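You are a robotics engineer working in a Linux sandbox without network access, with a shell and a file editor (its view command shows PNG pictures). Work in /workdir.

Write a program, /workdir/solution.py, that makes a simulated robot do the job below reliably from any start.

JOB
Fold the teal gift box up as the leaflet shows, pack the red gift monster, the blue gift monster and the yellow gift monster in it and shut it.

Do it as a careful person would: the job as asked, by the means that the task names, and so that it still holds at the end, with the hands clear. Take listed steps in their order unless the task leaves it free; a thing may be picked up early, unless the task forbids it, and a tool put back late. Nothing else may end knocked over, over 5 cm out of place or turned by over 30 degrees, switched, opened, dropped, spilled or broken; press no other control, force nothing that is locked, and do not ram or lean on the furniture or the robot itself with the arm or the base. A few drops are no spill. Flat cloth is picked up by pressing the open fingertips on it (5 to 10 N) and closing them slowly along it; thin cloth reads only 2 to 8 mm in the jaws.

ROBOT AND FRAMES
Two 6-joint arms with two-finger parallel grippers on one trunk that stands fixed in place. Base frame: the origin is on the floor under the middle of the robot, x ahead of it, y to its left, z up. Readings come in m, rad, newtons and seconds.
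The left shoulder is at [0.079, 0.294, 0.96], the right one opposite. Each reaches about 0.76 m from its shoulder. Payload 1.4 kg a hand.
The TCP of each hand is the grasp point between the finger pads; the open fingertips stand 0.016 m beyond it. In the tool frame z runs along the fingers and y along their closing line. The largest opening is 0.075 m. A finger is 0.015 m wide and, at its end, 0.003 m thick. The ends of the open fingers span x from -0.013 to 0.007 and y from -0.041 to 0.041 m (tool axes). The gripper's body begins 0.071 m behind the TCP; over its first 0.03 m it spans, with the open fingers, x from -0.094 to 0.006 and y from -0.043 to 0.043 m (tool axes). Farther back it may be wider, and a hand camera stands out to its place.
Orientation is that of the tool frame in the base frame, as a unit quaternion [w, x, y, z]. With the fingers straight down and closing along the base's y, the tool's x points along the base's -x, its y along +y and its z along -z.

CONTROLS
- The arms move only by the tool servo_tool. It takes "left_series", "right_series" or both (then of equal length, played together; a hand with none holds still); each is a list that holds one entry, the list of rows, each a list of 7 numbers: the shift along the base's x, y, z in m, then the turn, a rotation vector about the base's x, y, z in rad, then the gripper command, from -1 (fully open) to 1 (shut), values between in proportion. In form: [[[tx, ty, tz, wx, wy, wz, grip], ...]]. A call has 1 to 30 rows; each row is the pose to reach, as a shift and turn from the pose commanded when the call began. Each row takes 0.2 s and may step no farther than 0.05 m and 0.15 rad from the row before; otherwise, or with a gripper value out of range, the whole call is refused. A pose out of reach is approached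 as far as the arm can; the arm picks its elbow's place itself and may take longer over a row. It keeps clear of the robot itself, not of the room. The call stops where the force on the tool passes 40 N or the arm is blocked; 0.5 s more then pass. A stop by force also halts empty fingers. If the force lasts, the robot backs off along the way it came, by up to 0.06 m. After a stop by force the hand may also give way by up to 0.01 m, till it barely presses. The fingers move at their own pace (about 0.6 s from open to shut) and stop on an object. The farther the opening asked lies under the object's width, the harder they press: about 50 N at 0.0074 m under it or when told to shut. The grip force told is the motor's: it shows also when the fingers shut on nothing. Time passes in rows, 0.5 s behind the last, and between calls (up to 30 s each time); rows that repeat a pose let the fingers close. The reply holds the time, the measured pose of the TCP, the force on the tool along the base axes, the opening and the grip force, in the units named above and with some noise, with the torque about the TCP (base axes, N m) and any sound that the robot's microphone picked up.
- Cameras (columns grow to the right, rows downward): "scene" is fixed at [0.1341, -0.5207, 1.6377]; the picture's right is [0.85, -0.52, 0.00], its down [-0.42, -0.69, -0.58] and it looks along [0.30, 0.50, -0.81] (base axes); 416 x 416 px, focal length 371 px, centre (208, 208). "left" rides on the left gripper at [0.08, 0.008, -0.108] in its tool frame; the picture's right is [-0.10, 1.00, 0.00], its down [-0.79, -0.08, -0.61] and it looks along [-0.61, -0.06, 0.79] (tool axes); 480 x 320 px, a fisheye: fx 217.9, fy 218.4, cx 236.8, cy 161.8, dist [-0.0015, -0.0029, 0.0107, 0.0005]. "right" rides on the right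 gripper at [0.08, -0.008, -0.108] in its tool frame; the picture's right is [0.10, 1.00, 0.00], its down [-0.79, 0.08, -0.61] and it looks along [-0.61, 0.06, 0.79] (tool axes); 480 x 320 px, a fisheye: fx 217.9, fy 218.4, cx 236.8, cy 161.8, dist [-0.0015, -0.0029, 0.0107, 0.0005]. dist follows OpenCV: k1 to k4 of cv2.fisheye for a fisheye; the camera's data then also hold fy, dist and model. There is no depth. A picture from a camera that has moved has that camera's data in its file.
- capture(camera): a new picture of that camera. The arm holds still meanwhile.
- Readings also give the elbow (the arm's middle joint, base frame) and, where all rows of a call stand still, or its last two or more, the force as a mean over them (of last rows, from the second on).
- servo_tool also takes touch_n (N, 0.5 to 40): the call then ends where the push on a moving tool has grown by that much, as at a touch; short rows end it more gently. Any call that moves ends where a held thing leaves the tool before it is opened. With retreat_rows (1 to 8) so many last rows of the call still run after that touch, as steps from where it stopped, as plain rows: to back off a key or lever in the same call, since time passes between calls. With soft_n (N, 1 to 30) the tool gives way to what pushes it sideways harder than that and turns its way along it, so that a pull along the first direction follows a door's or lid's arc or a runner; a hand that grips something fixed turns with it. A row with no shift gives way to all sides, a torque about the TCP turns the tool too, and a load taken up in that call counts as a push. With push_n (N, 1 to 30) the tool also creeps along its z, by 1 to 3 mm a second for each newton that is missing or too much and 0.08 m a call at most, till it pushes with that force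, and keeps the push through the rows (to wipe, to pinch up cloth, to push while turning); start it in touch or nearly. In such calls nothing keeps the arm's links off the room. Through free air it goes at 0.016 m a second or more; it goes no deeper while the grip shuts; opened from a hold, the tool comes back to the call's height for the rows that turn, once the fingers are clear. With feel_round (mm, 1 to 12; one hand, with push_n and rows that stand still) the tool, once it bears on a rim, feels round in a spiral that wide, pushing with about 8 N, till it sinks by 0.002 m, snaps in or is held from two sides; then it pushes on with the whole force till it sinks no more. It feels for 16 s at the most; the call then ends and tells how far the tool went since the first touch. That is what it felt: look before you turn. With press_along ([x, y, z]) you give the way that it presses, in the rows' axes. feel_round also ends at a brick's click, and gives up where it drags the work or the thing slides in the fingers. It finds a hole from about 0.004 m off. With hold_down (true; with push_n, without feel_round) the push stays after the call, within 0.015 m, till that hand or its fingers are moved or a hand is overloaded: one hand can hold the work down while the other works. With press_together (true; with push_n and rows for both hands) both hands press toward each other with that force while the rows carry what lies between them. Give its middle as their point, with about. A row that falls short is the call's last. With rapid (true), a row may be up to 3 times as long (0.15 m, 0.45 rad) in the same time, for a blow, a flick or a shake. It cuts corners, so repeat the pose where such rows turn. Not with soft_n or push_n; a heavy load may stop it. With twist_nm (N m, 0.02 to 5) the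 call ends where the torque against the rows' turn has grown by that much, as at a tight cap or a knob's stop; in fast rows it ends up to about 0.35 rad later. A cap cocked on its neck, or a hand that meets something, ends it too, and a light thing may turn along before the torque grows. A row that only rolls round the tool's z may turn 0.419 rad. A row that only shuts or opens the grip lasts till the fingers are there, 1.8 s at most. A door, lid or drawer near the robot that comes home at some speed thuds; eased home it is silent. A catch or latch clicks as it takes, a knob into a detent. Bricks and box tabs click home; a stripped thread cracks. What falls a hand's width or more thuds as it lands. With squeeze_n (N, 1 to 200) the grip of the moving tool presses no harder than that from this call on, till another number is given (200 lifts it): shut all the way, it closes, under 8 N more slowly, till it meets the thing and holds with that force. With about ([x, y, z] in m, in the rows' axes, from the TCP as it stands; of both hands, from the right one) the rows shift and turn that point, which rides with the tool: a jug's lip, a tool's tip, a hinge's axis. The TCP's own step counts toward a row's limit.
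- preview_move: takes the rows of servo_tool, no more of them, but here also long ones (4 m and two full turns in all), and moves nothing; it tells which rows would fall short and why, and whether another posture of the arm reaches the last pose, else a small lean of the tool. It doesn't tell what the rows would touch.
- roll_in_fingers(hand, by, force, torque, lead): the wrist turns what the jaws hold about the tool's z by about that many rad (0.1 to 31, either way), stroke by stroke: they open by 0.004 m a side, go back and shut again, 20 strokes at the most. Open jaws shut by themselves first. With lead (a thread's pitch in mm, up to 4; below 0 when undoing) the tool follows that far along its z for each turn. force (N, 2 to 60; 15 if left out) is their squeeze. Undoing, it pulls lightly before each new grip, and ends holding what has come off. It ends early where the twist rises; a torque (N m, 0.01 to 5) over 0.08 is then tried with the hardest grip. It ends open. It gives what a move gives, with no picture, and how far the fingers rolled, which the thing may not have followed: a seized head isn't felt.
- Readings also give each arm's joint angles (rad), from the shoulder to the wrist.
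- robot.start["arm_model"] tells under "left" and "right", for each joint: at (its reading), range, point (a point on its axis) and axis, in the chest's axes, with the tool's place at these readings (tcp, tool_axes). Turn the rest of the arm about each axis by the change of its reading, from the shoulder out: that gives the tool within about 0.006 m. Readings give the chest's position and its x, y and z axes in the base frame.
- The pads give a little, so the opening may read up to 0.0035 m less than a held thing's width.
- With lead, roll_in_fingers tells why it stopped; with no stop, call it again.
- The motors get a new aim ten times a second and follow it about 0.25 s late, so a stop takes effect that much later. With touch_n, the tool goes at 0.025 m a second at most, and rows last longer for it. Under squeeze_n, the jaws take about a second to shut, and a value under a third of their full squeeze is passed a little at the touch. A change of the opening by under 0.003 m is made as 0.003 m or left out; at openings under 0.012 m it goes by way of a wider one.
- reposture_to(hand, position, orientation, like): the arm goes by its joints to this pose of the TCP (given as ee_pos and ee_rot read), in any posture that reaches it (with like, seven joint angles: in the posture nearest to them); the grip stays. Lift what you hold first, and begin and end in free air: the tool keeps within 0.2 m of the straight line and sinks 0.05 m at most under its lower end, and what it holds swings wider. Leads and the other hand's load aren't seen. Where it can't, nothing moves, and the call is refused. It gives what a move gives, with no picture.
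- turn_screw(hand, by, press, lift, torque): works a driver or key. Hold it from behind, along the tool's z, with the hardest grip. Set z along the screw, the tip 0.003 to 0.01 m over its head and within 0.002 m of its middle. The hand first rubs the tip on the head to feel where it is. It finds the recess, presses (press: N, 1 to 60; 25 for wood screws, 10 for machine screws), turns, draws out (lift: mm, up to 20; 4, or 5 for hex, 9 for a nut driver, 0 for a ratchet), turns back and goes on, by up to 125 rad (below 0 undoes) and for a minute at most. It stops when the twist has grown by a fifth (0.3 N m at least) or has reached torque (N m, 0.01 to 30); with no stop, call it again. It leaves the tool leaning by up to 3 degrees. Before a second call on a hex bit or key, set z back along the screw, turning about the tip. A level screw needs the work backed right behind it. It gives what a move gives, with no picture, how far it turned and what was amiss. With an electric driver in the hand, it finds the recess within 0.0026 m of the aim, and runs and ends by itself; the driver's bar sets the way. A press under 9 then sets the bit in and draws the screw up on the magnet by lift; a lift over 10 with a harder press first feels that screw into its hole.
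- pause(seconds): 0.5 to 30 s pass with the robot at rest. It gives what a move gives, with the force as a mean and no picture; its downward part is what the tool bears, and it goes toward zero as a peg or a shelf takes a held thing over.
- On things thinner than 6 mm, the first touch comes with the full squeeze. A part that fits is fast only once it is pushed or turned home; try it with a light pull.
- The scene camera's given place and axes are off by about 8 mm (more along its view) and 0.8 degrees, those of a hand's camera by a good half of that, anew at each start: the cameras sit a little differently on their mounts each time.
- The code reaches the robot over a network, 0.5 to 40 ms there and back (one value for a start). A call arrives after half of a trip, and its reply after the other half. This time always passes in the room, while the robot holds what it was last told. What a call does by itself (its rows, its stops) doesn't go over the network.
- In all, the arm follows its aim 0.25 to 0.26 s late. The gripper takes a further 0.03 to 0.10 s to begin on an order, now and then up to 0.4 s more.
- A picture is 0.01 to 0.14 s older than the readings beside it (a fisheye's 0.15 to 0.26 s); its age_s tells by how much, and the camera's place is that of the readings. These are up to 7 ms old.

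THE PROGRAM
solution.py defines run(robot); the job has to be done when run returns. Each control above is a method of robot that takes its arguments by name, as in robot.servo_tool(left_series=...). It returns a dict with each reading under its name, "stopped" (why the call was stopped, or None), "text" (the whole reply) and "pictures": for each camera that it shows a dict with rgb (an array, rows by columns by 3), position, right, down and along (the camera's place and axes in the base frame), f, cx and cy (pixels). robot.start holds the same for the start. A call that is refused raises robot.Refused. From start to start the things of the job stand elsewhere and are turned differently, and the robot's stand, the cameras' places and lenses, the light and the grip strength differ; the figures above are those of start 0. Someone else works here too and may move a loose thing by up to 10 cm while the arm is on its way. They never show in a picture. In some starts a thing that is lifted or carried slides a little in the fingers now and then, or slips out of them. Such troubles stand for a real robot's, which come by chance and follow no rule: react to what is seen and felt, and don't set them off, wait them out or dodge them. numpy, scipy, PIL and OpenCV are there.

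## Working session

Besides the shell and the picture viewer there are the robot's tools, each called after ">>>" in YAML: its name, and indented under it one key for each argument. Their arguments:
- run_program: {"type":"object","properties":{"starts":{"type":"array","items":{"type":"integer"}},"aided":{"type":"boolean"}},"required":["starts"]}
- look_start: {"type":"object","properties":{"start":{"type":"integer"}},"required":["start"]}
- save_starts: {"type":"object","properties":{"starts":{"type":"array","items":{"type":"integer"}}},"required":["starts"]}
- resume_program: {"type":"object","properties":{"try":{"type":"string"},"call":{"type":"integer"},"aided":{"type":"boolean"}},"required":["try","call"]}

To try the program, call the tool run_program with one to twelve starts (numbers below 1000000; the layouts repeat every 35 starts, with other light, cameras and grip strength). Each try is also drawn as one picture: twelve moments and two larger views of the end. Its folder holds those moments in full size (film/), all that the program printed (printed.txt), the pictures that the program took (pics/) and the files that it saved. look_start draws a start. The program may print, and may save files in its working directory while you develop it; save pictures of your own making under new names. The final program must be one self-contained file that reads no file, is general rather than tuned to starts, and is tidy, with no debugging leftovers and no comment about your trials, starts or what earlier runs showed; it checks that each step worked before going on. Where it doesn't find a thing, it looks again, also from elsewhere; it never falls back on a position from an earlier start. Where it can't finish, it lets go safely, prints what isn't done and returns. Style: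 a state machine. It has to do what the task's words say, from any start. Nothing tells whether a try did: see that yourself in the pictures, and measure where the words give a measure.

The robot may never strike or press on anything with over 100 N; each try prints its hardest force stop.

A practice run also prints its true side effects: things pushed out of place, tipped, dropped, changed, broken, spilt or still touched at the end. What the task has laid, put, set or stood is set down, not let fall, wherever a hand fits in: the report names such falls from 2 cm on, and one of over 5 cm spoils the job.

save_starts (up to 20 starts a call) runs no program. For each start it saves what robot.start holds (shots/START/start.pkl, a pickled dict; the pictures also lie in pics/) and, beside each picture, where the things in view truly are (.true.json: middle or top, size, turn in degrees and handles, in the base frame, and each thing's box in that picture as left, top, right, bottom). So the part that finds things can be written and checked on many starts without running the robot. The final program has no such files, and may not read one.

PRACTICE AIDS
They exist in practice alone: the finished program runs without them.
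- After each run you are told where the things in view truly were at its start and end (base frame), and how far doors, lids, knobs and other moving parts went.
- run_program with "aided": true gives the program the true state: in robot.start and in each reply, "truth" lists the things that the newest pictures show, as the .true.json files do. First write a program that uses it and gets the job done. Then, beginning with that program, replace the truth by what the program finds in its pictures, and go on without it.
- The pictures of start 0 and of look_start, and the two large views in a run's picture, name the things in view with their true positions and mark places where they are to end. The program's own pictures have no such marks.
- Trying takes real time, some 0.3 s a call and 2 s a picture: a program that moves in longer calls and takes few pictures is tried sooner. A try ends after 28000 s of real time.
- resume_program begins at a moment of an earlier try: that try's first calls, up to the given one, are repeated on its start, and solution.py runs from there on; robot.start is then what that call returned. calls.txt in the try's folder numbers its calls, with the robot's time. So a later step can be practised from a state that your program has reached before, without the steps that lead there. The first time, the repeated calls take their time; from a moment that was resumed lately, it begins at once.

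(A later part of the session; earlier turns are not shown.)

```bash
cd /workdir; cat src/e_eyes.py src/f_table.py
```

```text
# ---------------------------------------------------------------- the cameras

BACKLASH = np.array([5, 2, 0.7, 1.5, 1.5, 1.8]) * 1e-3    # radians
WIDE = 20, 14, 10, 10, 7, 5, 3.5, 2.5, 1.7, 1.2, 0.9, 0.7, 0.7    # pixels by which a fit reaches out, round by round
MIDDLE, NARROW = WIDE[3:], WIDE[5:]
TIPS = np.array([(6.8, -39, 14), (6.8, 39, 14)])    # the open fingers' ends as the hand's camera sees them


class Eye:
    """A camera with its errors: those of the joints that carry it, then that of its seat."""

    def __init__(self, name, arm=None):
        self.name, self.arm, self.error = name, arm, np.zeros(12)
        self.spread = np.repeat([0.025, 4, 0.009] if arm else [1, 8, 0.014], [6, 3, 3])

    def picture(self, reply):
        picture, arm = Picture(reply["pictures"][self.name]), self.arm
        picture.eye = self
        if arm:
            picture.joints = arm.q - BACKLASH * np.clip((arm.sent_q - arm.q) / 0.012, -1, 1)
            picture.given, picture.open = arm.chain.pose(arm.q).inverse() @ picture.given, arm.opening > OPEN - 1
        self.place(picture)
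        return picture

    def place(self, picture):
        """Sets where the picture was truly taken from; gives how that changes with the errors."""
        tool, points, axes = self.arm.chain.links(picture.joints + self.error[:6]) if self.arm else (WORLD, *np.zeros((2, 6, 3)))
        picture.camera = camera = (tool @ picture.given).nudged(self.error[6:])
        return np.c_[np.c_[np.cross(axes, camera.p - points) @ camera.R, axes @ camera.R].T, np.eye(6)]

    def fingertips(self, pictures):
        """What the fingertips in its pictures say of the camera's seat: a firmness, and the pull against it."""
        pictures = [picture for picture in pictures if picture.eye is self and self.arm and picture.open]
        H, pull = np.zeros((6, 6)), np.zeros(6)
        for tip in pictures[0].given.nudged(self.error[6:]).local(TIPS) if pictures else ():
            rays = [ray for picture in pictures for ray in picture.wedge_point(tip)]
            if len(rays) > 1:
                ray = unit(np.median(rays, 0))
                across, J = (EYE - np.outer(ray, ray)) / 0.6 ** 2, np.c_[-EYE, np.cross(EYE, tip)]
                H, pull = H + J.T @ across @ J, pull + J.T @ across @ tip
        return H, pull


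def slack_of(shift=0.01, turn=0.01, bend=0.01, loose=()):
    """How far a box's place and creases may be off."""
    return np.r_[shift, shift, turn, [25 if name in loose else bend for name in CREASES]]


def calibrate(eyes, sightings):
    """Finds the cameras' errors from pairs of the flat blank and pictures of it, and puts the blanks right.
    The blank is taken to have stayed from one sighting to the next unless the pictures say otherwise."""
    n, ties = 12 * len(eyes), np.full(len(sightings) - 1, 1e-3)
    noise = np.diag(np.repeat([0.5, 0.002], 3) ** 2)
    x = np.r_[np.ravel([eye.error for eye in eyes]), np.ravel([box.place for box, _ in sightings])]
    prior = np.r_[np.ravel([eye.spread ** -2 for eye in eyes]), np.zeros(len(x) - n)]
    for shake, scales in ((8, 3), WIDE), ((2, 0.7), NARROW):
        seen, seats = [], [eye.error[6:] for eye in eyes]
        tips = [eye.fingertips([p for _, pictures in sightings for p in pictures if scales is NARROW]) for eye in eyes]
        for k, (box, pictures) in enumerate(sightings):
            _, cameras, firmness = fit_box(box, pictures, slack_of(), shake, scales)
            seen += [(k, picture, box.frame.inverse() @ camera, np.linalg.solve(np.eye(6) + firm @ noise, firm))
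                     for picture, camera, firm in zip(pictures, cameras, firmness)]
        for turn in range(15):
            H, pull = np.diag(prior + 1e-6), prior * x
            for k, picture, camera, firm in seen:
                own, at = 12 * eyes.index(picture.eye), n + 3 * k
                J, B = np.zeros((6, len(x))), on_table(*x[at:at + 3])
                J[:, own:own + 12], C = picture.eye.place(picture), B @ camera
                J[:3, at:at + 2], J[:, at + 2] = -C.R[:2].T, -np.radians(np.r_[np.cross(EYE[2], C.p - B.p) @ C.R, C.R[2]])
                off = C.twist_to(picture.camera)
                picture.chi = off @ firm @ off
                weighted = J.T @ firm / (1 + off @ firm @ off / 25 * (turn > 1))
                H, pull = H + weighted @ J, pull + weighted @ off
            for k, (firm, off) in enumerate(tips):
                own = slice(12 * k + 6, 12 * k + 12)
                H[own, own] += firm
                pull[own] += off + firm @ (x[own] - seats[k])
            for k in range(len(ties)):
                J = np.zeros((3, len(x)))
                J[:, n + 3 * k:n + 3 * k + 6] = np.c_[-EYE, EYE]
                moved, scale = J @ x, np.array([1, 1, 9])
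                moved[2] = wrap(moved[2])
                ties[k] = 9 / (0.01 + scale @ moved ** 2) if turn > 1 else 1e-3
                H, pull = H + ties[k] * (J.T * scale) @ J, pull + ties[k] * (J.T * scale) @ moved
            x -= np.linalg.solve(H, pull)
            for eye, error in zip(eyes, x[:n].reshape(-1, 12)):
                eye.error = error.copy()
        for sighting, place in zip(sightings, x[n:].reshape(-1, 3)):
            sighting[0] = Box(*place)
            for picture in sighting[1]:
                picture.eye.place(picture)
    for eye in eyes:
        if eye.arm:
            eye.arm.offset = eye.error[:6]


def best_fit(guesses, pictures, slack, shake, scales):
    """The best of the boxes fitted from these guesses; `right` and `wrong` are the areas that speak for and against it."""
    fits = []
    for guess in guesses:
        box, cameras, _ = fit_box(guess, pictures, slack, shake, scales)
        rim = box.rim()
        box.right, box.wrong = sum(picture.misfit(rim, camera) for picture, camera in zip(pictures, cameras))
        fits.append(box)
    return max(fits, key=lambda box: box.right - 2 * box.wrong)


def scan_creases(box, pictures, names):
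    """The box with these creases set, one after the other, to the angles that the pictures bear out best."""
    for name in sorted(names, key=CREASES.index):
        now = box.angles[name]
        box = max((box.bent({name: angle}) for angle in [now, *range(-50 if "ear" in name else 0, 111, 10)]),
                  key=lambda other: sum(picture.agreement(other.rim()) for picture in pictures) - 0.4 * abs(other.angles[name] - now))
    return box


class Seer(Rig):
    """The robot with its cameras, and what it knows of the box."""

    LOOKOUTS = ((26, 6, 0), (-30, 10, 0)), ((15, 30, 40), (-45, 25, -30)), ((45, 15, -30), (-20, 25, 40))

    def __init__(self, robot):
        super().__init__(robot)
        self.eyes = [Eye("left", self.left), Eye("right", self.right), Eye("scene")]
        self.sightings, self.loose = [], set()
        self.box = self.hoped = Box(430, 150, 0)

    def capture(self, *arms, scene=False):
        return [eye.picture(self.robot.capture(camera=eye.name)) for eye in self.eyes if eye.arm in arms or scene and not eye.arm]

    def gaze(self, arm, target, tilt, pitch, roll=0, far=200, gap=OPEN):
        """A way-point from which this hand's camera looks at the target, more aslant if it must."""
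        for more in 0, 10, -10, 20, -20, 30, 40, 50:
            R = aim(tilt, pitch + more, roll * (1 - abs(more) / 60), -90)
            way = Way(WORLD, target - R @ (-20, 0, far - 16), R, gap, slack=20, step=46, margin=25)
            if arm.can([way]):
                return way
        raise Halt(f"the {arm.name} hand cannot look at {np.round(target)}")

    def sight_blank(self, pictures):
        """Finds the flat blank, with cameras that may not be calibrated yet."""
        how = pictures, slack_of(100, 30), (8, 3), WIDE
        box = best_fit([self.box], *how)
        if box.wrong > 0.015 * box.right or box.right < 4e4:
            box = best_fit([box] + search_box(Box(430, 150, 0), pictures, 228, 180), *how)
        self.note("sight", box, pictures)
        if box.wrong < 0.04 * box.right and box.right > 4e4:
            self.box = self.hoped = Box(*box.place)
            self.sightings.append([self.box, pictures])

    def expect(self, angles=None, place=None):
        """Notes what the coming step is meant to change."""
        self.hoped = self.box.bent(angles or {}).moved(self.box.place if place is None else place)
        self.loose = set(angles or ())

    def believe(self, box):
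        self.box, self.hoped = box, box.bent({name: self.hoped.angles[name] for name in self.loose})

    def to_lookout(self, views):
        rim = self.hoped.rim()
        middle = np.r_[(rim.min(0) + rim.max(0))[:2] / 4 + self.hoped.place[:2] / 2, max(TABLE + 20, rim[:, 2].max() - 70)]
        self.move({arm: self.gaze(arm, middle - (0, 50 * arm.side, 0), *view) for arm, view in zip(self.arms, views)}, hold=3)

    def look(self):
        """Finds the box's place and folds anew, from other lookouts if need be."""
        for views in self.LOOKOUTS:
            self.to_lookout(views)
            pictures = self.capture(*self.arms)
            how = slack_of(10, 4, 2.5, self.loose), (0.8, 0.2), MIDDLE
            box = best_fit([self.hoped, self.box], pictures, *how)
            if box.wrong > 150:
                box = best_fit([box, scan_creases(box, pictures, self.loose)], pictures, *how)
            if box.wrong > 0.015 * box.right or box.right < 2e4:
                pictures += self.capture(scene=True)
                guesses = [box] + [scan_creases(guess, pictures, self.loose) for guess in search_box(self.hoped, pictures, 156, 90)]
                box = best_fit(guesses, pictures, *how)
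                box = best_fit([box, scan_creases(box, pictures, CREASES)], pictures, *how)
            self.note("look", box, pictures)
            if box.wrong < 0.03 * box.right and box.right > 2e4:
                self.loose = set()
                return self.believe(box)
        raise Halt("the box cannot be made out")

    def ready(self, paths):
        """Goes to where the work begins, and makes sure that the box is still as it was; gives its frame."""
        self.move(paths, hold=3)
        if not self.robot:
            return self.box.frame
        pictures = self.capture(*paths)
        box = best_fit([self.box], pictures, slack_of(2, 0.7, 1.5), (0.8, 0.2), NARROW)
        self.note("ready", box, pictures)
        if box.wrong > 0.03 * box.right + 100:
            raise Halt("the box is not as it was")
        self.believe(box)
        return box.frame


# ---------------------------------------------------------------- the table and what lies on it

CELL = 5
XS, YS = np.arange(100, 1000, CELL), np.arange(-500, 950, CELL)
CELLS = np.stack(np.meshgrid(XS, YS, [TABLE], indexing="ij"), -1)[:, :, 0]
TRAY = np.array([125, 55])    # half its length and width
BODY = np.array([*product((7, -44, -94), (-45, 45), (-71, -90)), *product((-75, -13), (-31, 31), (-130, -190)), *product([96], (-18, 18), (-102, -128))])
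FINGER = np.array([(0, 2, 16), (7, 11, -20), (-42, 11, -20), (7, 17, -41), (-68, 11, -41), (7, 22, -62), (-44, 16, -62), (-94, 10, -62)])


def hand_points(gap):
    """Points on a hand, in its own frame."""
    return np.vstack([BODY] + [(FINGER + (0, gap / 2, 0)) * (1, s, 1) for s in (-1, 1)])


def beyond_tray(tray, points):
    """How far these points lie outside a tray at this place."""
    out = np.abs((points[..., :2] - tray[:2]) @ rot(z=tray[2])[:2, :2]) - TRAY
    return norm(out.clip(0)) + out.max(-1).clip(None, 0)


class Table:
    """The table's front edge, the wall at its left end, the foot of the leaflet, and the place of the tray."""

    def __init__(self, pictures, box):
        votes, steps = np.zeros(CELLS.shape[:2], np.float32), []
        for picture in pictures:
            uv = picture.project(CELLS)
            bare = at_pixels(picture.bare(), uv)
            votes += bare
            light = np.log(at_pixels(picture.rgb.sum(-1), uv) + 60)
            seen = (bare[3:] & bare[2:-1])[:, np.abs(YS - 100) < 350]
            step = (np.abs(light[2:-1] - light[:-3]) > 0.12)[:, np.abs(YS - 100) < 350]
            steps.append([(step & seen).sum(1), seen.sum(1)])
        votes = cv2.medianBlur(votes, 3)
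        rim = box.rim()
        covered = np.zeros(votes.shape, np.uint8)
        for i in range(len(PANELS)):
            cv2.fillPoly(covered, [np.int32((rim[RIM_PANEL == i, 1::-1] - (YS[0], XS[0])) / CELL + 0.5)], 1)
        free = np.maximum((votes / (0.6 * cv2.dilate(votes, disc(14)) + 1)).clip(0, 1), cv2.dilate(covered, disc(1)))
        self.tray = self.find_tray(free)
        stepped, seen = np.sum(steps, 0)
        edges = XS[1:-2][(stepped > 0.45 * seen + 20) & (XS[1:-2] < rim[:, 0].min() + 15)]
        self.edge = max(edges, default=XS[0])
        self.wall = YS[(free[np.abs(XS - 500) < 100].mean(0) > 0.5) & (YS > 0)].max()
        blocked = (free[:, np.abs(YS - 150) < 200] < 0.5).mean(1) > 0.15
        self.leaflet = min(XS[blocked & (XS > 650)], default=XS[-1])

    @staticmethod
    def find_tray(free):
        """The oblong of the tray's size that is least like the table, with table all round it."""
        patch = np.stack(np.meshgrid(*[np.arange(-32, 33) * CELL] * 2, [TABLE], indexing="ij"), -1)[:, :, 0]
        within = (np.abs(CELLS[..., 0] - 430) < 250) & (np.abs(CELLS[..., 1] + 130) < 280)
        found = []
        for yaw in np.arange(-90, 90, 3):
            out = beyond_tray((0, 0, yaw), patch)
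            inside, around = out < -2, (out > 2) & (out < 22)
            score = cv2.filter2D(free, -1, around / around.sum() - inside / inside.sum()) * within
            found.append((score.max(), *CELLS.reshape(-1, 3)[score.argmax(), :2], yaw))
        score, *place = max(found)
        return np.array(place) if score > 0.25 else None

    def crowding(self, box, places):
        """How much the box's rim lacks in clearance at each of these places."""
        corners = cv2.convexHull(np.float32(box.frame.local(box.rim())[:, :2]))[:, 0]
        corners = np.linspace(corners, np.roll(corners, 1, 0), 200).transpose(1, 0, 2).reshape(-1, 2)
        corners = corners[np.unique(np.cumsum(norm(np.diff(corners, axis=0))) // 30, return_index=True)[1]]
        points = placed(places[..., None, :], np.c_[corners, 0 * corners[:, 0]])
        x, y = points[..., 0], points[..., 1]
        room = (beyond_tray(self.tray, points).min(-1), self.wall - y.max(-1), self.leaflet - x.max(-1), x.min(-1) / 3 - 20, (x.mean(-1) - self.edge) / 3)
        return sum((25 - gap).clip(0) ** 2 for gap in room)

    def pushes(self, box, goal, shoulders):
        """The first pushes of the best series that bring the flat blank to its goal: each push's number, and its number of steps."""
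        places, costs, firsts, found = box.place[None], np.zeros(1), None, []
        for _ in range(5):
            ahead = placed(places[:, None, None], PUSHED)
            tips = placed(ahead, CONTACTS[:, None])
            tips[:, :, 0] = placed(places[:, None], LANDINGS)
            x, y, _ = np.moveaxis(tips, -1, 0)
            free = (x > max(240, self.edge + 25)) & (x < self.leaflet - 60) & (y < self.wall - 110) & (beyond_tray(self.tray, tips) > 35)
            able = np.any([np.cumprod(free & (np.abs(norm(tips[..., :2] - at) - 420) < 190), 2) for at in shoulders], 0)
            toll = np.full(able.shape, 1e9)
            toll[able] = 2 + self.crowding(box, ahead[able]) / 10
            toll[:, :, 0] = 50
            cost = costs[:, None, None] + toll.cumsum(2)
            off = np.c_[placed(ahead, MIDDLE_OF_BLANK).reshape(-1, 3) - placed(goal, MIDDLE_OF_BLANK)]
            off[:, 2] = 2.5 * wrap(off[:, 2])
            score = cost.ravel() + 3 * norm(off)
            score[::PUSHED.shape[1]] = 1e9
            best = score.argsort()[:5000]
            best = best[np.sort(np.unique(off[best] // 25, axis=0, return_index=True)[1])[:150]]
            node, push, steps = np.unravel_index(best, able.shape)
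            firsts = np.c_[push, steps] if firsts is None else firsts[node]
            places, costs = ahead[node, push, steps], cost[node, push, steps]
            found += zip(score[best], *firsts.T)
        self.best = min(found)
        return list(dict.fromkeys((push, steps) for score, push, steps in sorted(found) if score < 1e8))

    def route(self, box, goal):
        """Places along which the box can be dragged to its goal, turning on the way where there is room."""
        first, last, routes = placed(box.place, MIDDLE_OF_BLANK), placed(goal, MIDDLE_OF_BLANK), []
        vias = [(first + last)[:2] / 2] + [(x, y) for x in range(340, 600, 30) for y in range(100, 480, 40)]
        turn = wrap(last[2] - first[2])
        for a, b in (0, 1), (0.5, 0.5), (0, 0.6), (0.4, 1), (0.2, 0.8):
            knots = np.array([[first, (*via, first[2] + a * turn), (*via, first[2] + b * turn), (*last[:2], first[2] + turn)] for via in vias])
            places = placed(np.concatenate([np.linspace(knots[:, i], knots[:, i + 1], 9, axis=1)[:, 1:] for i in range(3)], 1), -MIDDLE_OF_BLANK)
            lengths = norm(np.diff(knots, axis=1) * (1, 1, 2)).repeat(8, 1) / 8
            costs = ((self.crowding(box, places) + 30) * lengths).sum(1)
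            routes.append((costs.min(), places[costs.argmin()]))
        places = min(routes, key=lambda route: route[0])[1]
        gone = np.r_[0, np.cumsum(norm(np.diff(np.vstack([box.place, places]), axis=0) * (1, 1, 3)) + 1e-6)]
        marks = np.linspace(0, gone[-1], int(gone[-1] / 20) + 3)
        return np.array([np.interp(marks, gone, column) for column in np.vstack([box.place, places]).T]).T

    def bears(self, box, panel):
        return box.rim()[RIM_PANEL == list(PANELS).index(panel), 0].min() > self.edge

    def in_the_way(self, hand, joints, margin):
        """Whether an arm comes too near the wall or the leaflet, or passes over the tray's load by less than `margin`."""
        x, y, z = hand.T - [[0], [0], [TABLE]]
        over_tray = self.tray is not None and np.any(z - margin < np.interp(beyond_tray(self.tray, hand), (-18, 0, 10, 11), (46, 22, 14, -99)))
        return over_tray or max(y.max() + 30, joints[:, 1].max() + 100) > self.wall or np.any(x - 0.25 * z > self.leaflet - 15)
```

```bash
cd /workdir; cat src/g_job.py
```

```text
# ---------------------------------------------------------------- the job
STOP = ('pack',)
NEXT = None


def rest(most):
    """The angle to which a crease springs back from the most that it was bent."""
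    return max(0.0, 0.61 * most - 10)


def crease(B, name, s):
    """A frame on the crease of a panel that hangs on the flat part of the box, with the panel toward s times x."""
    _, (x, y), out, _ = PANELS[name]
    return B.sub(rot(z=np.degrees(np.arctan2(s * out[1], s * out[0]))), (x, y + 12 * ("wing" in name), MID))


def swung(s, angle, r, off=0):
    """In a crease's frame, the place r from the crease and off behind the panel."""
    return s * (r * cos(angle) + off * sin(angle)), 0, r * sin(angle) - off * cos(angle)


# Where the box usually stands for each step.
FOR_SIDES, FOR_FRONT, FOR_WINGS, FOR_LID = np.array([(412.0, 125, -83), (412, 125, -83), (340, 120, -90), (400, 50, 0)])
STAGES = {step: place for place, steps in ((FOR_SIDES, "raise_sides press_side fold_ear"), (FOR_FRONT, "tip_forward front_wall seat"),
                                           (FOR_WINGS, "raise_wing press_wing"), (FOR_LID, "back_wall lid_flap pack shut")) for step in steps.split()}
WHY = []


class Job(Seer):
    FIRST = "survey",

    def __init__(self, robot):
        super().__init__(robot)
        self.table, self.stage, self.goal, self.lean = None, None, None, 0
        self.latched, self.packed = False, ()

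    def hands(self, name):
        """This hand and the other."""
        return self.arms[::1 if name == "left" else -1]

    def step(self, state, *about):
        return getattr(self, state)(*about) or ("inspect",)

    def rep(self, tag, *arms, **k):
        self.robot and rep(self, tag, *arms, **k)

    def note(self, *a):
        note(self, *a)

    def back_off(self):
        """Lets go and draws both hands back along their fingers, then up."""
        for arm in self.arms:
            arm.relax()
        for back, up in (0, 0), (40, 15), (20, 90):
            paths = {}
            for arm in self.arms:
                tool = arm.pose(arm.goal)
                way = Way(WORLD, tool((0, 0, 16 - back)) + (0, 0, up), tool.R, max(arm.gap, 50 * (arm.opening > 1)), slack=30, stay=2 * (not up))
                if tool.p[2] < TABLE + 190 and arm.can([way]):
                    paths[arm] = way
            if paths:
                self.move(paths)

    def todo(self):
        """The first step that is not done."""
        angles, hands = self.box.angles, ("left", "right")
        steps = [(("raise_sides",), min(angles["left side"], angles["right side"]) < 25)]
        steps += [(("press_side", hand), angles[hand + " side"] < 76) for hand in hands]
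        steps += [(("fold_ear", hand, end), angles[f"{hand} {end} ear"] < 75) for hand in hands for end in ("front", "back")]
        steps += [(("tip_forward",), angles["front wall"] < 14), (("front_wall",), angles["front wall"] < 80), (("seat",), True)]
        if self.latched:
            steps = [((step, hand), angles[hand + " lid wing"] < enough) for hand in hands for step, enough in (("raise_wing", 25), ("press_wing", 85))]
        steps += [(("back_wall",), angles["back wall"] < 22), (("lid_flap",), angles["lid flap"] < 40)]
        steps += [(("pack",), len(self.packed) < 3), (("shut",), angles["lid"] < 80), (("done",), True)]
        return next(step for step, open_yet in steps if open_yet)

    def rehearse(self, step):
        """A twin that has been through this step, with the hands as upright as their reach allows; or None."""
        for lean in 0, 0.5, 1:
            twin = self.twin()
            twin.lean = lean
            try:
                twin.step(*step)
                twin.box = twin.hoped
                twin.to_lookout(self.LOOKOUTS[0])
                return twin if self.table.bears(self.box, "front wall" if step[0] == "tip_forward" else "base") else None
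            except Halt as e:
                WHY.append((step, str(e)))

    def workable(self, place):
        """Whether the steps of this stage can be done with the box at that place."""
        twin, stage = self.twin(), STAGES[self.todo()[0]]
        twin.box = twin.hoped = self.box.moved(place)
        while twin and STAGES.get(twin.todo()[0]) is stage and twin.todo()[0] != "pack":
            twin = twin.rehearse(twin.todo())
        return bool(twin)

    def best_place(self):
        """The workable place with room round it that is nearest to the usual one for this stage."""
        shifts = np.array(list(product(range(-60, 91, 15), range(-40, 161, 15), range(-20, 41, 10))))
        places = STAGES[self.todo()[0]] + shifts
        costs = norm(shifts * (1, 0.7, 1.5)) + self.table.crowding(self.box, places)
        for place in places[costs.argsort()[:400]]:
            if all(self.workable(place + off) for off in ((6, 6, 0), (-6, -6, 0))):
                return place
        raise Halt("there is no room to go on")

    def inspect(self):
        """Looks at the box and chooses the next step."""
        self.look()
        step = self.todo()
        if step[0] in ("pack", "done"):
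            return step
        if STAGES[step[0]] is not self.stage:
            self.stage, self.goal = STAGES[step[0]], self.best_place()
        off = self.box.place - self.goal
        twin = (self.packed or norm(off[:2]) < 28 and abs(wrap(off[2])) < 9) and self.rehearse(step)
        if not twin:
            return ("push",) if self.box.angles["left side"] < 25 else ("drag",)
        self.lean = twin.lean
        return ("study",) if self.sightings else step

    # ------------------------------------------------------------ getting to know the table

    def survey(self):
        L, R = self.arms
        if not self.sightings:
            self.sight_blank([eye.picture(self.robot.start) for eye in self.eyes])
        for left, right in (((5, 10, -70, 240, 0), (-10, 10, 70, 240, 0)), ((30, 5, 0, 210), (-35, 10, 0, 210)),
                            ((10, 40, 55, 190), (-30, 35, -55, 200)), ((40, 25, -40, 170), (-45, 5, 20, 200))):
            middle = np.clip(self.box.frame((0, 60, 0)), (380, 80, 0), (500, 250, TABLE))
            aside = np.interp(right[0], (-30, -10), (middle[1] - 110, -130))
            self.move({L: self.gaze(L, middle + (0, 50, 0), *left), R: self.gaze(R, np.r_[middle[0], aside, TABLE], *right)}, hold=3)
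            self.sight_blank(self.capture(L, R, scene=True))
        if len(self.sightings) < 3:
            return "survey",
        calibrate(self.eyes, self.sightings)
        self.box = self.hoped = self.sightings[-1][0]
        self.table = Table([picture for _, pictures in self.sightings for picture in pictures], self.box)
        L.table = R.table = self.table
        print("table", vars(self.table))
        if self.table.tray is None:
            return "survey",

    def study(self):
        """Calibrates the hands on the flat blank, in postures like those of the work."""
        L, R = self.arms
        for left, right in (((50, 15, 0, 130), (-50, 15, 0, 130)), ((15, 0, -85, 150), (-15, 5, 70, 150)), ((10, -10, 10, 130), (-15, 0, -20, 130)),
                            ((15, 35, 60, 150), (-25, 35, -50, 150)), ((60, 30, -15, 150), (-60, 25, 15, 150))):
            with suppress(Halt):
                self.move({arm: self.gaze(arm, self.box.frame((110 * arm.side, 20, 0)), *view) for arm, view in ((L, left), (R, right))}, hold=3)
                self.sight_blank(self.capture(L, R))
        calibrate(self.eyes, self.sightings)
        self.note("calibrated", self.sightings[-1][0], [])
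        self.box = self.hoped = self.sightings[-1][0]
        self.sightings = []

    # ------------------------------------------------------------ moving the box

    @staticmethod
    def park(arm):
        """Where this hand is out of the other one's way."""
        return Way(WORLD, (330, 50 - 330 * arm.side, 940), aim(yaw=-90), step=46)

    def push(self):
        """A fingertip on the table pushes the flat blank toward its goal."""
        def tip(arm, at, high=0, **k):
            x, y = at[:2] - arm.shoulder
            R = aim(0, np.interp(np.hypot(x, y), (250, 330, 430, 540, 610), (-20, -8, 0, 20, 40)), 0, np.degrees(np.arctan2(y, x)) - 90)
            return Way(WORLD, (*at[:2], TABLE + high), R, 0, slack=15, **k)

        def ways(arm, push, steps, level=0):
            down, places = placed(self.box.place, LANDINGS[push]), placed(self.box.place, PUSHED[push, :steps + 1])
            tips = placed(places, CONTACTS[push])
            along = unit(np.diff([down, *tips], axis=0) * (1, 1, 0))
            return ([tip(arm, down, 70), tip(arm, down, 20, step=25), tip(arm, down, step=6), tip(arm, down, push=(0, 0, -2.5), rows=2)]
                    + [tip(arm, at, level, push=3 * way - (0, 0, 2.5), step=18) for at, way in zip(tips, along)]
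                    + [tip(arm, tips[-1], level, rows=3), tip(arm, tips[-1] - 5 * along[-1], 15), tip(arm, tips[-1], 80)])
        pushes = self.table.pushes(self.box, self.goal, [arm.shoulder for arm in self.arms])
        arm, push, steps = self.first_able(ways, ((arm, *push) for push in pushes[:40] for arm in self.arms))
        self.move({other: self.park(other) for other in self.arms if other is not arm})
        self.ready({arm: ways(arm, push, steps)[0]})
        self.expect(place=placed(self.box.place, PUSHED[push, steps]))
        self.move({arm: ways(arm, push, steps)[1:4]})
        self.rep(f"down {CONTACTS[push]} {PUSHED[push, steps].round()} -> {self.hoped.place.round()} goal {self.goal}", arm)
        path = ways(arm, push, steps, arm.pose()((0, 0, 16))[2] - TABLE)
        self.move({arm: path[4:-3]})
        self.rep("pushed", arm)
        self.move({arm: path[-3:]})

    @staticmethod
    def first_able(ways, choices):
        """The first of the choices, each led by an arm, whose ways that arm can go."""
        for choice in choices:
            if choice[0].can(ways(*choice)):
                return choice
        raise Halt("neither hand can get at it")

    def drag(self):
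        """A hand takes a side wall from above and drags the box toward its goal."""
        def ways(arm, s, pitch, roll, share):
            name = "left side" if s < 0 else "right side"
            wall, angle = self.box.frame.inverse() @ self.box.panel(name), self.box.angles[name]

            def grip(place, out=0, **k):
                return Way(on_table(*place), wall((s * (89 + 25 + out), 0, MID)), aim(-s * (90 - angle), pitch, roll), **k)
            places = route[:max(2, int(len(route) * share))] + self.box.place - route[0]
            return ([grip(places[0], 65, gap=36), grip(places[0], step=15), grip(places[0], gap=0, stay=2)] + [grip(place) for place in places[1:]]
                    + [grip(places[-1], stay=1), grip(places[-1], gap=36, stay=2), grip(places[-1], 70)])
        route = self.table.route(self.box, self.goal)
        choice = self.first_able(ways, ((arm, s, pitch, roll, share) for share in (1, 0.6, 0.3) for pitch in (0, 15, -15, 30)
                                        for arm in self.arms for s in (arm.side, -arm.side) for roll in (0, 180)))
        arm, share = choice[0], choice[-1]
        self.move({other: self.park(other) for other in self.arms if other is not arm})
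        self.ready({arm: ways(*choice)[0]})
        self.expect(place=route[max(2, int(len(route) * share)) - 1])
        path = ways(*choice)
        self.move({arm: path[1:3]})
        self.rep(f"taken {choice[1:]} -> {self.hoped.place.round()}", arm)
        self.gripped(arm)
        self.move({arm: path[3:-2]}, laden=True)
        self.rep("dragged", arm)
        self.move({arm: path[-2:]})

    # ------------------------------------------------------------ sides and ears

    def scoop(self):
        """The left hand gets the flat blank's edge between its fingers. One pad lifts the edge by its corner, while
        the right hand holds the blank; it then turns so that its other corner goes under."""
        L, R = self.arms
        B, holder, corner = self.box.frame, aim(-30, 12), (-6, 0, 16)

        def pad(at, tilt, pitch, yaw, push=0, down=0, **k):
            return Way(B, at, aim(tilt, pitch, 0, yaw), OPEN, 1, (push, 0, -down), corner, **k)
        B = self.ready({L: pad((-152, 6, 30), 5, -4, -8), R: Way(B, (120, 0, 30), holder, 0)})
        self.move({R: [Way(B, (120, 6, 3), holder, step=6), Way(B, (120, 6, 3), holder, push=(0, 0, -18), rows=3)],
                   L: [pad((-150, 6, 0), 5, -4, -8, 0, 1, step=6, stay=2), pad((-138, 6, 0), 5, -4, -8, 7, 2, rows=4)]})
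        self.rep("push", L, R)
        c = B.local(L.pose()((-6, OPEN / 2, 16))) + (0, 0, 21)
        for way in [pad(c, 5, -4, -8, 7, rows=6), pad(c, 5, 35, -8, 7, turn=5), pad(c, 15, 35, 4, 6, turn=5), pad(c, 32, 35, 4, 4.3, turn=5), pad(c, 49, 35, 2, 3, turn=5),
                    pad(c + (10, 0, -3), 57, 29, 0, 1, turn=5), pad(c + (22, 0, -6), 64, 15, 0, turn=5)]:
            self.move({L: way})
            self.rep(f"scoop {B.local(L.pose()((-6, OPEN / 2, 16))).round()}", L)
        self.move({L: Way(L.pose(L.goal), (0, 0, 16), EYE, 0, rows=4)}, hold=2)
        self.rep("grip", L)
        self.gripped(L)
        self.move({R: [Way(B, (120, 6, 10), holder, rows=3), Way(B, (190, 0, 110), aim(-45, 15), OPEN)]})
        self.move({L: Way(B, (-106, 0, 50), aim(64, 15), step=15)}, laden=True)

    def raise_sides(self):
        """The left hand lifts the blank by one side, the right hand takes the other, and both bend them up."""
        L, R = self.arms
        slant, bent = {L: 15, R: 25 + 15 * self.lean}, self.box.angles["left side"]

        def on_side(arm, angle, high=0, r=0, **k):
            r = r + 20 + 3 * arm.side
            return Way(self.box.frame, (arm.side * (89 + r * cos(angle)), 0, high + MID + r * sin(angle)), aim(-arm.side * (90 - angle), slant[arm]), **k)
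        if bent < 25:
            self.scoop()
            bent = 0
        else:
            self.ready({L: on_side(L, bent, r=70, gap=30)})
            self.move({L: [on_side(L, bent, step=15), on_side(L, bent, gap=0, stay=2)]})
            self.gripped(L)
        B, under = self.box.frame, aim(-64, slant[R])
        self.expect({"left side": 46, "right side": 46})
        self.move({L: on_side(L, bent + 10, 130, step=15), R: Way(B, (170, 0, 63), under, OPEN, -1)}, laden=True)
        self.move({R: Way(B, (108, 0, 33), under, OPEN, -1, step=15)})
        self.rep("under", L, R)
        self.move({L: on_side(L, bent + 18, 45, step=12), R: on_side(R, 26, 45, finger=-1, step=4)})
        self.rep("level", L, R)
        self.move({L: on_side(L, bent + 26, 45, rows=4), R: on_side(R, 26, 45, gap=0, finger=-1, rows=5)}, hold=2)
        self.rep("grip", L, R)
        first = {L: bent + 26, R: 26}
        self.move({arm: [on_side(arm, first[arm] + (96 - first[arm]) * k, 45 * min(1, 1.6 * (1 - k))) for k in np.linspace(0.1, 1, 10)] for arm in self.arms})
        self.rep("both", L, R)
        self.move({arm: [on_side(arm, angle) for angle in np.linspace(89, 55, 5)] + [on_side(arm, 52, gap=30, rows=2), on_side(arm, 52, r=55)] for arm in self.arms})
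< truncated lines 280-338 >
...ys[-1])
        out = 14 - 58 * sin(min(0, self.box.angles[ear]))
        B = self.ready({other: self.hover(*spot), arm: at(0, start, 30, out, 50, near=18)})
        self.expect({ear: 92})
        self.move({other: self.hold(*spot), arm: at(0, start, 30, out, near=18, step=20, stay=1)})
        self.rep("beside", arm)
        lean = 75 if end < 0 else 83
        self.move({arm: [at(0, start, 30, 20, force=0.4, near=11, step=12), at(0, 89, 30, force=0.9, near=5, step=12), at(15, 89, 30, force=1.3),
                         at(30, 87, 35, force=1.4), at(45, 85, 42, force=1.4), at(60, lean + 4, 56, force=1.4)]})
        self.rep("begun", arm)
        self.move({arm: [at(a, lean, 70, force=1 + a / 140) for a in (75, 90, 105, 120, 135)]})
        self.rep("swept", arm)
        shut = at(175, 88 - tilt, 2, rows=2)
        self.move({arm: [at(150, lean, 26, force=2.2), at(163, 88 - tilt, 15, force=2.4), shut]}, hold=2)
        self.rep("pinched", arm)

        def outside(x, gap, high=0, **k):
            return Way(B, (s * x, B.local(shut.at)[1], 48 + high), B.R.T @ shut.R, gap, -s, point=(flank, 0, -4), **k)
        self.move({arm: [outside(93, 20), outside(91, OPEN, rows=4, stay=1), outside(100, OPEN, 10), outside(105, OPEN, 50)]})
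        self.move({other: self.let_go(other)})

    # ------------------------------------------------------------ front wall

    def take_wall(self, arm, grip):
        """Grips a standing wall from above; gives the box's frame."""
        B = self.ready({arm: grip(self.box.frame, 65, gap=36)})
        self.move({arm: [grip(B, step=15), grip(B, gap=0, stay=2)]})
        self.rep("taken", arm)
        self.gripped(arm)
        return B

    def tip_forward(self):
        """Tips the box over its front crease, so that the front wall stays up a little."""
        L = self.left

        def grip(F, high=0, angle=0, **k):
            way = Way(F.turned(rot(x=angle), np.array([0, -74, 0])), (-55, 71, 22 + high), aim(0, 0, -90), **k)
            way.push = np.array([0, 0, -min(3.0, angle / 5)])
            return way
        B = self.take_wall(L, grip)
        self.expect({"front wall": 20})
        self.move({L: [grip(B, 0, a, turn=5) for a in np.linspace(0, 54, 11)[1:]]}, laden=True)
        self.rep("tipped", L)
        self.move({L: [grip(B, 0, a) for a in np.linspace(54, 0, 8)[1:]] + [grip(B, gap=36, stay=2), grip(B, 70)]})

    def front_wall(self):
        L, R = self.arms
        start, spot = self.box.angles["front wall"], ((25, 35), aim(-38, 15 + 12 * self.lean, 40))

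        def inner(wall, top, fold, y):
            return self.box.frame.local(self.box.bent({"front wall": wall, "wall top": top, "inner wall": fold}).panel("inner wall")((-10, y, 0)))

        def lift(wall, force, gap=OPEN, off=(0, 0, 0), step=12, **k):
            at = inner(wall, 2 * force, 2 * force, -176) + (0, 0, -np.interp(wall, (20, 30), (14, 20))) + off
            return Way(self.box.frame, at, aim(15, 0, -90), gap, -1, (0, force, 0), step=step, **k)

        def over(wall, top, fold, gap, push=(0, 0), off=(0, 0, 0), step=10, **k):
            total = wall + top + fold
            edge = inner(wall, top, fold, -176) + (0, -5, -11)
            face = inner(wall, top, fold, -166) + (0, np.interp(total, (150, 210), (-2.5, 0)), 0)
            at = edge + (face - edge) * np.clip((total - 85) / 30, 0, 1) + off
            return Way(self.box.frame, at, aim(15, 0, -90), gap, 1, (0, *push), step=step, **k)
        B = self.ready({R: self.hover(*spot), L: lift(start, 0, off=(0, -7, 80), step=40)})
        self.expect({"front wall": 90, "wall top": 80, "inner wall": 100})
        self.move({R: self.hold(*spot), L: lift(start, 0, off=(0, -7, 0), step=15)})
        self.rep("ready", L, R)
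        self.move({L: [lift(start, 0.5, off=(0, 2, 0), stay=1), lift(30, 1), lift(40, 1.1), lift(50, 1.3), lift(60, 1.5), lift(72, 1.7, 60),
                       lift(85, 2, 45), lift(90, 3, 45, stay=1)]})
        self.rep("first", L)
        self.move({L: [lift(70, 1.2, 40), lift(55, 0.5, 40), lift(42, 0, 40, (0, -10, 0)), lift(42, 0, 40, (0, -10, 40), stay=1),
                       over(40, 0, 0, 0, off=(0, -10, 30), stay=1), over(40, 0, 0, 0, off=(0, -10, -3), step=15)]})
        self.rep("second", L)
        self.move({L: [over(41, 0, 0, 0, (0.6, 0), (0, 2, -3), stay=1), over(50, 2, 1, 0, (0.9, 0), (0, 1, -2)), over(60, 3, 2, 0, (1.2, 0)),
                       over(76, 4, 4, 15, (1.7, 0)), over(90, 8, 7, 40, (3.2, -1))]})
        self.rep("upright", L)
        self.move({L: [over(91, 18, 13, 55, (5, -3)), over(91, 36, 12, 70, (4, -3.6)), over(91, 55, 11, 75, (2.8, -4))]})
        self.rep("up", L)
        self.move({L: [over(90, 75, 10, 75, (1.5, -4.5)), over(89, 88, 14, 75, (0.5, -6.3))]})
        self.rep("level", L)
        self.move({L: [over(85, 90, 32, 75, (-0.8, -7.2)), over(78, 90, 52, 65, (-1.5, -6.3))]})
        self.rep("over", L)
        self.move({L: [over(82, 90, 62, 40, (-1, -5), rows=2), over(88, 90, 75, 22, (0, -3), rows=2)]})
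        self.rep("down", L)

        def pinch(gap, down=0, z=14, **k):
            return Way(B, (-10, -70.5, z), aim(15, 0, -90), gap, push=(0, 0, -down), **k)
        for gap, down in (12, 3), (4, 6), (7.5, 10), (11, 10), (15, 5):
            self.move({L: pinch(gap, down, rows=2)}, hold=2)
            self.rep(f"pinched {gap} {down}", L)
        self.move({L: [pinch(40, stay=2), pinch(40, z=80)]})
        self.move({R: self.let_go(R)})

    def seat(self):
        """Presses the top of the front wall down, till its tabs click."""
        L = self.left

        def at(z, down=0, **k):
            return Way(self.box.frame, (-20, -69.5, z), aim(15, 5), 0, push=(0, 0, -down), **k)
        self.ready({L: at(100)})
        self.expect({"front wall": 90, "wall top": 82, "inner wall": 97})
        self.move({L: at(65, stay=1)})
        for down in 5, 10, 16:
            self.move({L: at(54, down, step=6, rows=2)}, hold=1)
            self.rep(f"press {down}", L)
            if self.clicks > 1:
                break
        self.move({L: [at(54, rows=3), at(100)]})
        self.latched = self.clicks > 0 or not self.robot

    # ------------------------------------------------------------ wings, back wall and flap

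    def raise_wing(self, hand):
        """The other hand tips the box, so that this one can take the wing by its edge and bend it up."""
        arm, other = self.hands(hand)
        s, name, tip, first, top = arm.side, hand + " lid wing", 14, 30, 92
        slant, B = 23 + 9 * s + 14 * self.lean, self.box.frame

        def grip(F, high=0, **k):
            return Way(F, (-s * 89.5, 15, 26 + high), aim(0, (10 + 20 * self.lean) * (s < 0)), **k)

        def tipped(angle):
            return B.turned(rot(x=angle), np.array([0, -74, 0]))

        def edge(tip, angle, r=22, **k):
            return Way(crease(tipped(tip), name, s), swung(s, angle, r), aim(-s * (90 - angle), slant), **k)

        def under(out, low, **k):
            return Way(crease(tipped(tip), name, s), (s * out, 0, -low), aim(-s * (90 - first), slant), OPEN, -s, **k)
        self.move({arm: edge(tip, 55, 150, gap=60)})
        B = self.take_wall(other, grip)
        self.expect({name: rest(top)})
        self.move({other: grip(tipped(tip), step=10, stay=1)}, laden=True)
        self.rep("tipped", other)
        self.move({arm: [under(75, 26, stay=1), under(22, 32, step=15, stay=1), edge(tip, first, gap=0, finger=-s, rows=5, stay=2)]})
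        self.rep("edge", arm)
        self.gripped(arm)
        path = [(tip * max(0, 1 - (a - first) / 48), a) for a in np.linspace(first, top, 8)[1:]]
        self.move({arm: [edge(*p, turn=12) for p in path], other: [grip(tipped(p[0])) for p in path]})
        self.rep("up", arm, other)
        free = 71
        self.move({arm: [edge(0, a) for a in np.linspace(top, free + 5, 4)[1:]] + [edge(0, free, gap=60, rows=3, stay=1), edge(0, free, 80)]})
        self.move({other: [grip(B, gap=36, stay=2), grip(B, 60)]})

    def press_wing(self, hand):
        arm, other = self.hands(hand)
        s, name, r = arm.side, hand + " lid wing", 33
        start, spot = self.box.angles[name], ((-s * 25, 195), aim(s * (26 - 4 * s + 12 * self.lean * (s < 0)), 12 - 4 * s + 16 * self.lean))

        def at(angle, r=r, off=0, force=0, **k):
            push = force * np.array([-s * sin(angle), 0, cos(angle)]) - (0, 0, force / 4)
            return Way(crease(self.box.frame, name, s), swung(s, angle, r, off), aim(-s * np.interp(angle, (60, 120), (48, 38)), 15 + 5 * s + 15 * self.lean), 30, -s, push, **k)
        self.ready({other: self.hover(*spot), arm: at(start, 80, 10)})
        self.expect({name: 94})
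        self.move({other: self.hold(*spot, 8), arm: at(start, r + 5, 6, step=15)})
        self.rep("ready", arm)
        self.move({arm: [at(a, force=min(4.5 + (a - 60) / 50, 0.14 * (a - start))) for a in np.linspace(start, 135, 10)]})
        self.rep("135", arm)
        self.move({arm: [at(150, force=6.5), at(165, force=7.5), at(174, force=11, rows=3)]}, hold=1)
        self.rep("top", arm)
        self.move({arm: [at(a, force=max(0, a - 100) / 14) for a in np.linspace(165, 90, 7)] + [at(80, 90, 10)]})
        self.move({other: self.let_go(other)})

    def back_wall(self):
        """The left hand rolls the box over onto its back wall."""
        L, R = self.arms

        def grip(F, high=0, angle=0, **k):
            way = Way(F.turned(rot(x=-angle), np.array([0, 74, 0])), (0, -70, 24 + high), aim(0, 38, 0, -90), **k)
            way.push = np.array([0, 0, -min(2.5, angle / 10)])
            return way
        self.move({R: self.park(R)})
        B = self.take_wall(L, grip)
        self.expect({"back wall": 30})
        self.move({L: [grip(B, 0, a) for a in np.linspace(0, 90, 15)[1:]]}, hold=1, laden=True)
        self.rep("rolled", L)
        self.move({L: [grip(B, 0, a) for a in np.linspace(90, 0, 13)[1:]] + [grip(B, gap=40, stay=2), grip(B, 110)]})

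    def lid_flap(self):
        L, wall, top = self.left, self.box.angles["back wall"], 120

        def edge(lid, angle, r=22, along=-10, **k):
            hinge = crease(self.box.frame.turned(rot(x=lid), np.array([0, 74, MID])), "lid flap", -1)
            return Way(hinge, np.add(swung(-1, angle, r), (0, along, 0)), aim(90 - angle, 35), turn=12, **k)
        B = self.ready({L: [Way(self.box.frame, (-120, 150, 220), aim(30, 35, 0, -90), OPEN), edge(wall, 10, 30, -120)]})
        self.expect({"lid flap": rest(top)})
        self.move({L: edge(wall, 8, step=20, stay=1)})
        self.rep("around", L)
        self.move({L: edge(wall, 5, gap=0, rows=4, stay=2)})
        self.rep("edge", L)
        self.gripped(L)
        self.move({L: [edge(wall + (25 - wall) * k, 5 + (top - 5) * k) for k in np.linspace(0, 1, 15)[1:]]}, hold=1)
        self.rep("flap in", L)
        free = rest(top) + 11
        self.move({L: [edge(25 + (wall - 25) * k, top + (free - top) * k) for k in np.linspace(0, 1, 6)[1:]]
                   + [edge(wall, free, gap=60, rows=3, stay=1), edge(wall, free, 70, -30), Way(B, (-100, 240, 210), aim(50, 35, 0, -90))]})

    # ------------------------------------------------------------ packing and shutting

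    def pack(self):
        L, R = self.arms
        self.robot.capture(camera="scene")
        return "done",

    def on_lid(self, wall, lid, d=122, off=0, force=0, drag=0, **k):
        """The left fingertips on the outside of the lid, d from its crease."""
        B, F = self.box.frame, self.box.bent({"back wall": wall, "lid": lid}).panel("lid")
        R = aim(np.interp(wall + lid, (40, 90, 160), (82, 60, 35)), np.interp(wall + lid, (40, 120), (38, 20)), 0, -90)
        return Way(B, B.local(F((0, 123 + d, -off))), R, 0, push=B.R.T @ F.R @ (0, -drag, force), **k)

    def astride(self, lid, d, gap, force, ahead=0, **k):
        """The left hand's front fingertip on the lid, d from its crease, and the other behind the back wall."""
        B, F = self.box.frame, self.box.bent({"back wall": 90, "lid": lid}).panel("lid")
        tilt = np.interp(lid, (0, 35, 50, 60, 70, 80, 90), (60, 43, 43, 42, 38, 33, 25))
        R = aim(tilt, np.interp(lid, (0, 30), (27, 20)), 0, -90)
        return Way(B, B.local(F((0, 123 + d, 0))), R, gap, -1, B.R.T @ F.R @ (0, 0, force) - (0, ahead, 0), **k)

    def shut(self):
        L, R = self.arms
        start = self.box.angles["back wall"]

        def weigh(back=0, high=0, force=0, **k):
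            return Way(self.box.frame, (82, -20 - back, 51 + high), aim(-66, 5, 0, -90), 0, push=(0, 0, -force), **k)

        def behind(high):
            first = self.on_lid(start, 0, 118, 20)
            return Way(WORLD, first.at + self.box.frame.R @ (-30, 36, high), first.R, 0)
        B = self.ready({L: behind(110), R: weigh(0, 60)})
        self.expect({"back wall": 88, "lid": 95, "lid flap": 85})
        self.move({L: [behind(0), behind(0), behind(0), self.on_lid(start, 0, 118, 20, step=20)], R: [weigh(0, 20, stay=1), weigh(step=8), weigh(force=11, rows=3)]})
        self.rep("ready", L, R)
        self.move({L: [self.on_lid(a, 0, d, force=f, drag=0.8 * f) for a, d, f in (
            (start, 118, 0), (38, 114, 0.2), (46, 108, 0.4), (54, 100, 0.6), (62, 90, 0.9), (70, 80, 1.2), (77, 70, 1.5), (84, 62, 1.8), (90, 56, 2.2))]})
        self.rep("upright", L, R)
        self.move({L: [self.astride(a, 54, 2 * a, 3.5) for a in range(5, 36, 5)]})
        self.rep("leaning", L, R)
        self.move({L: [self.astride(a, 54, 70, 3.2) for a in (42, 47)]})
        self.rep("low", L, R)
        self.move({R: [weigh(rows=3), weigh(15, 6, step=10), weigh(100, 15)]})
        self.rep("free", L, R)

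        def steer(y, z, tilt, force=0, **k):
            return Way(B, (5, y, z), aim(tilt, 15, 0, -90), 0, push=(0, force, 0), **k)

        def press(lid, force, ahead=0, **k):
            return self.astride(lid, 54, 70, force, ahead, **k)
        self.move({R: steer(-125, 80, -10, stay=1), L: press(60, 3, rows=3)})
        self.rep("before", L, R)
        self.move({R: [steer(-100, 80, -8, step=12), steer(-90, 76, -8, 0.5), steer(-83, 70, -10, 1.5), steer(-76, 65, -14, 2.6),
                       steer(-69, 61, -20, 3.7), steer(-62, 59, -27, 4.5)],
                   L: [press(60, 3, rows=4), press(61, 3, 1.5, rows=2), press(63, 3.6, 3, rows=2)]})
        self.rep("bent", L, R)
        self.move({R: steer(-62, 59, -27, 4.5, rows=3), L: press(71, 8, 3, rows=3)})
        self.rep("near", L, R)
        self.move({R: steer(-63, 59, -33, 4.5, rows=3), L: press(78, 11, 3, rows=3)})
        self.rep("in", L, R)
        self.move({R: steer(-110, 70, -33, rows=4), L: press(80, 8, 0, rows=4)})
        self.rep("off", L, R)
        self.move({L: press(90, 10, rows=3)}, hold=1)
        self.rep("pressed", L)
        self.move({L: [press(90, 0, rows=3), Way(B, (0, 80, 150), aim(25, 20, 0, -90), OPEN)]})
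```

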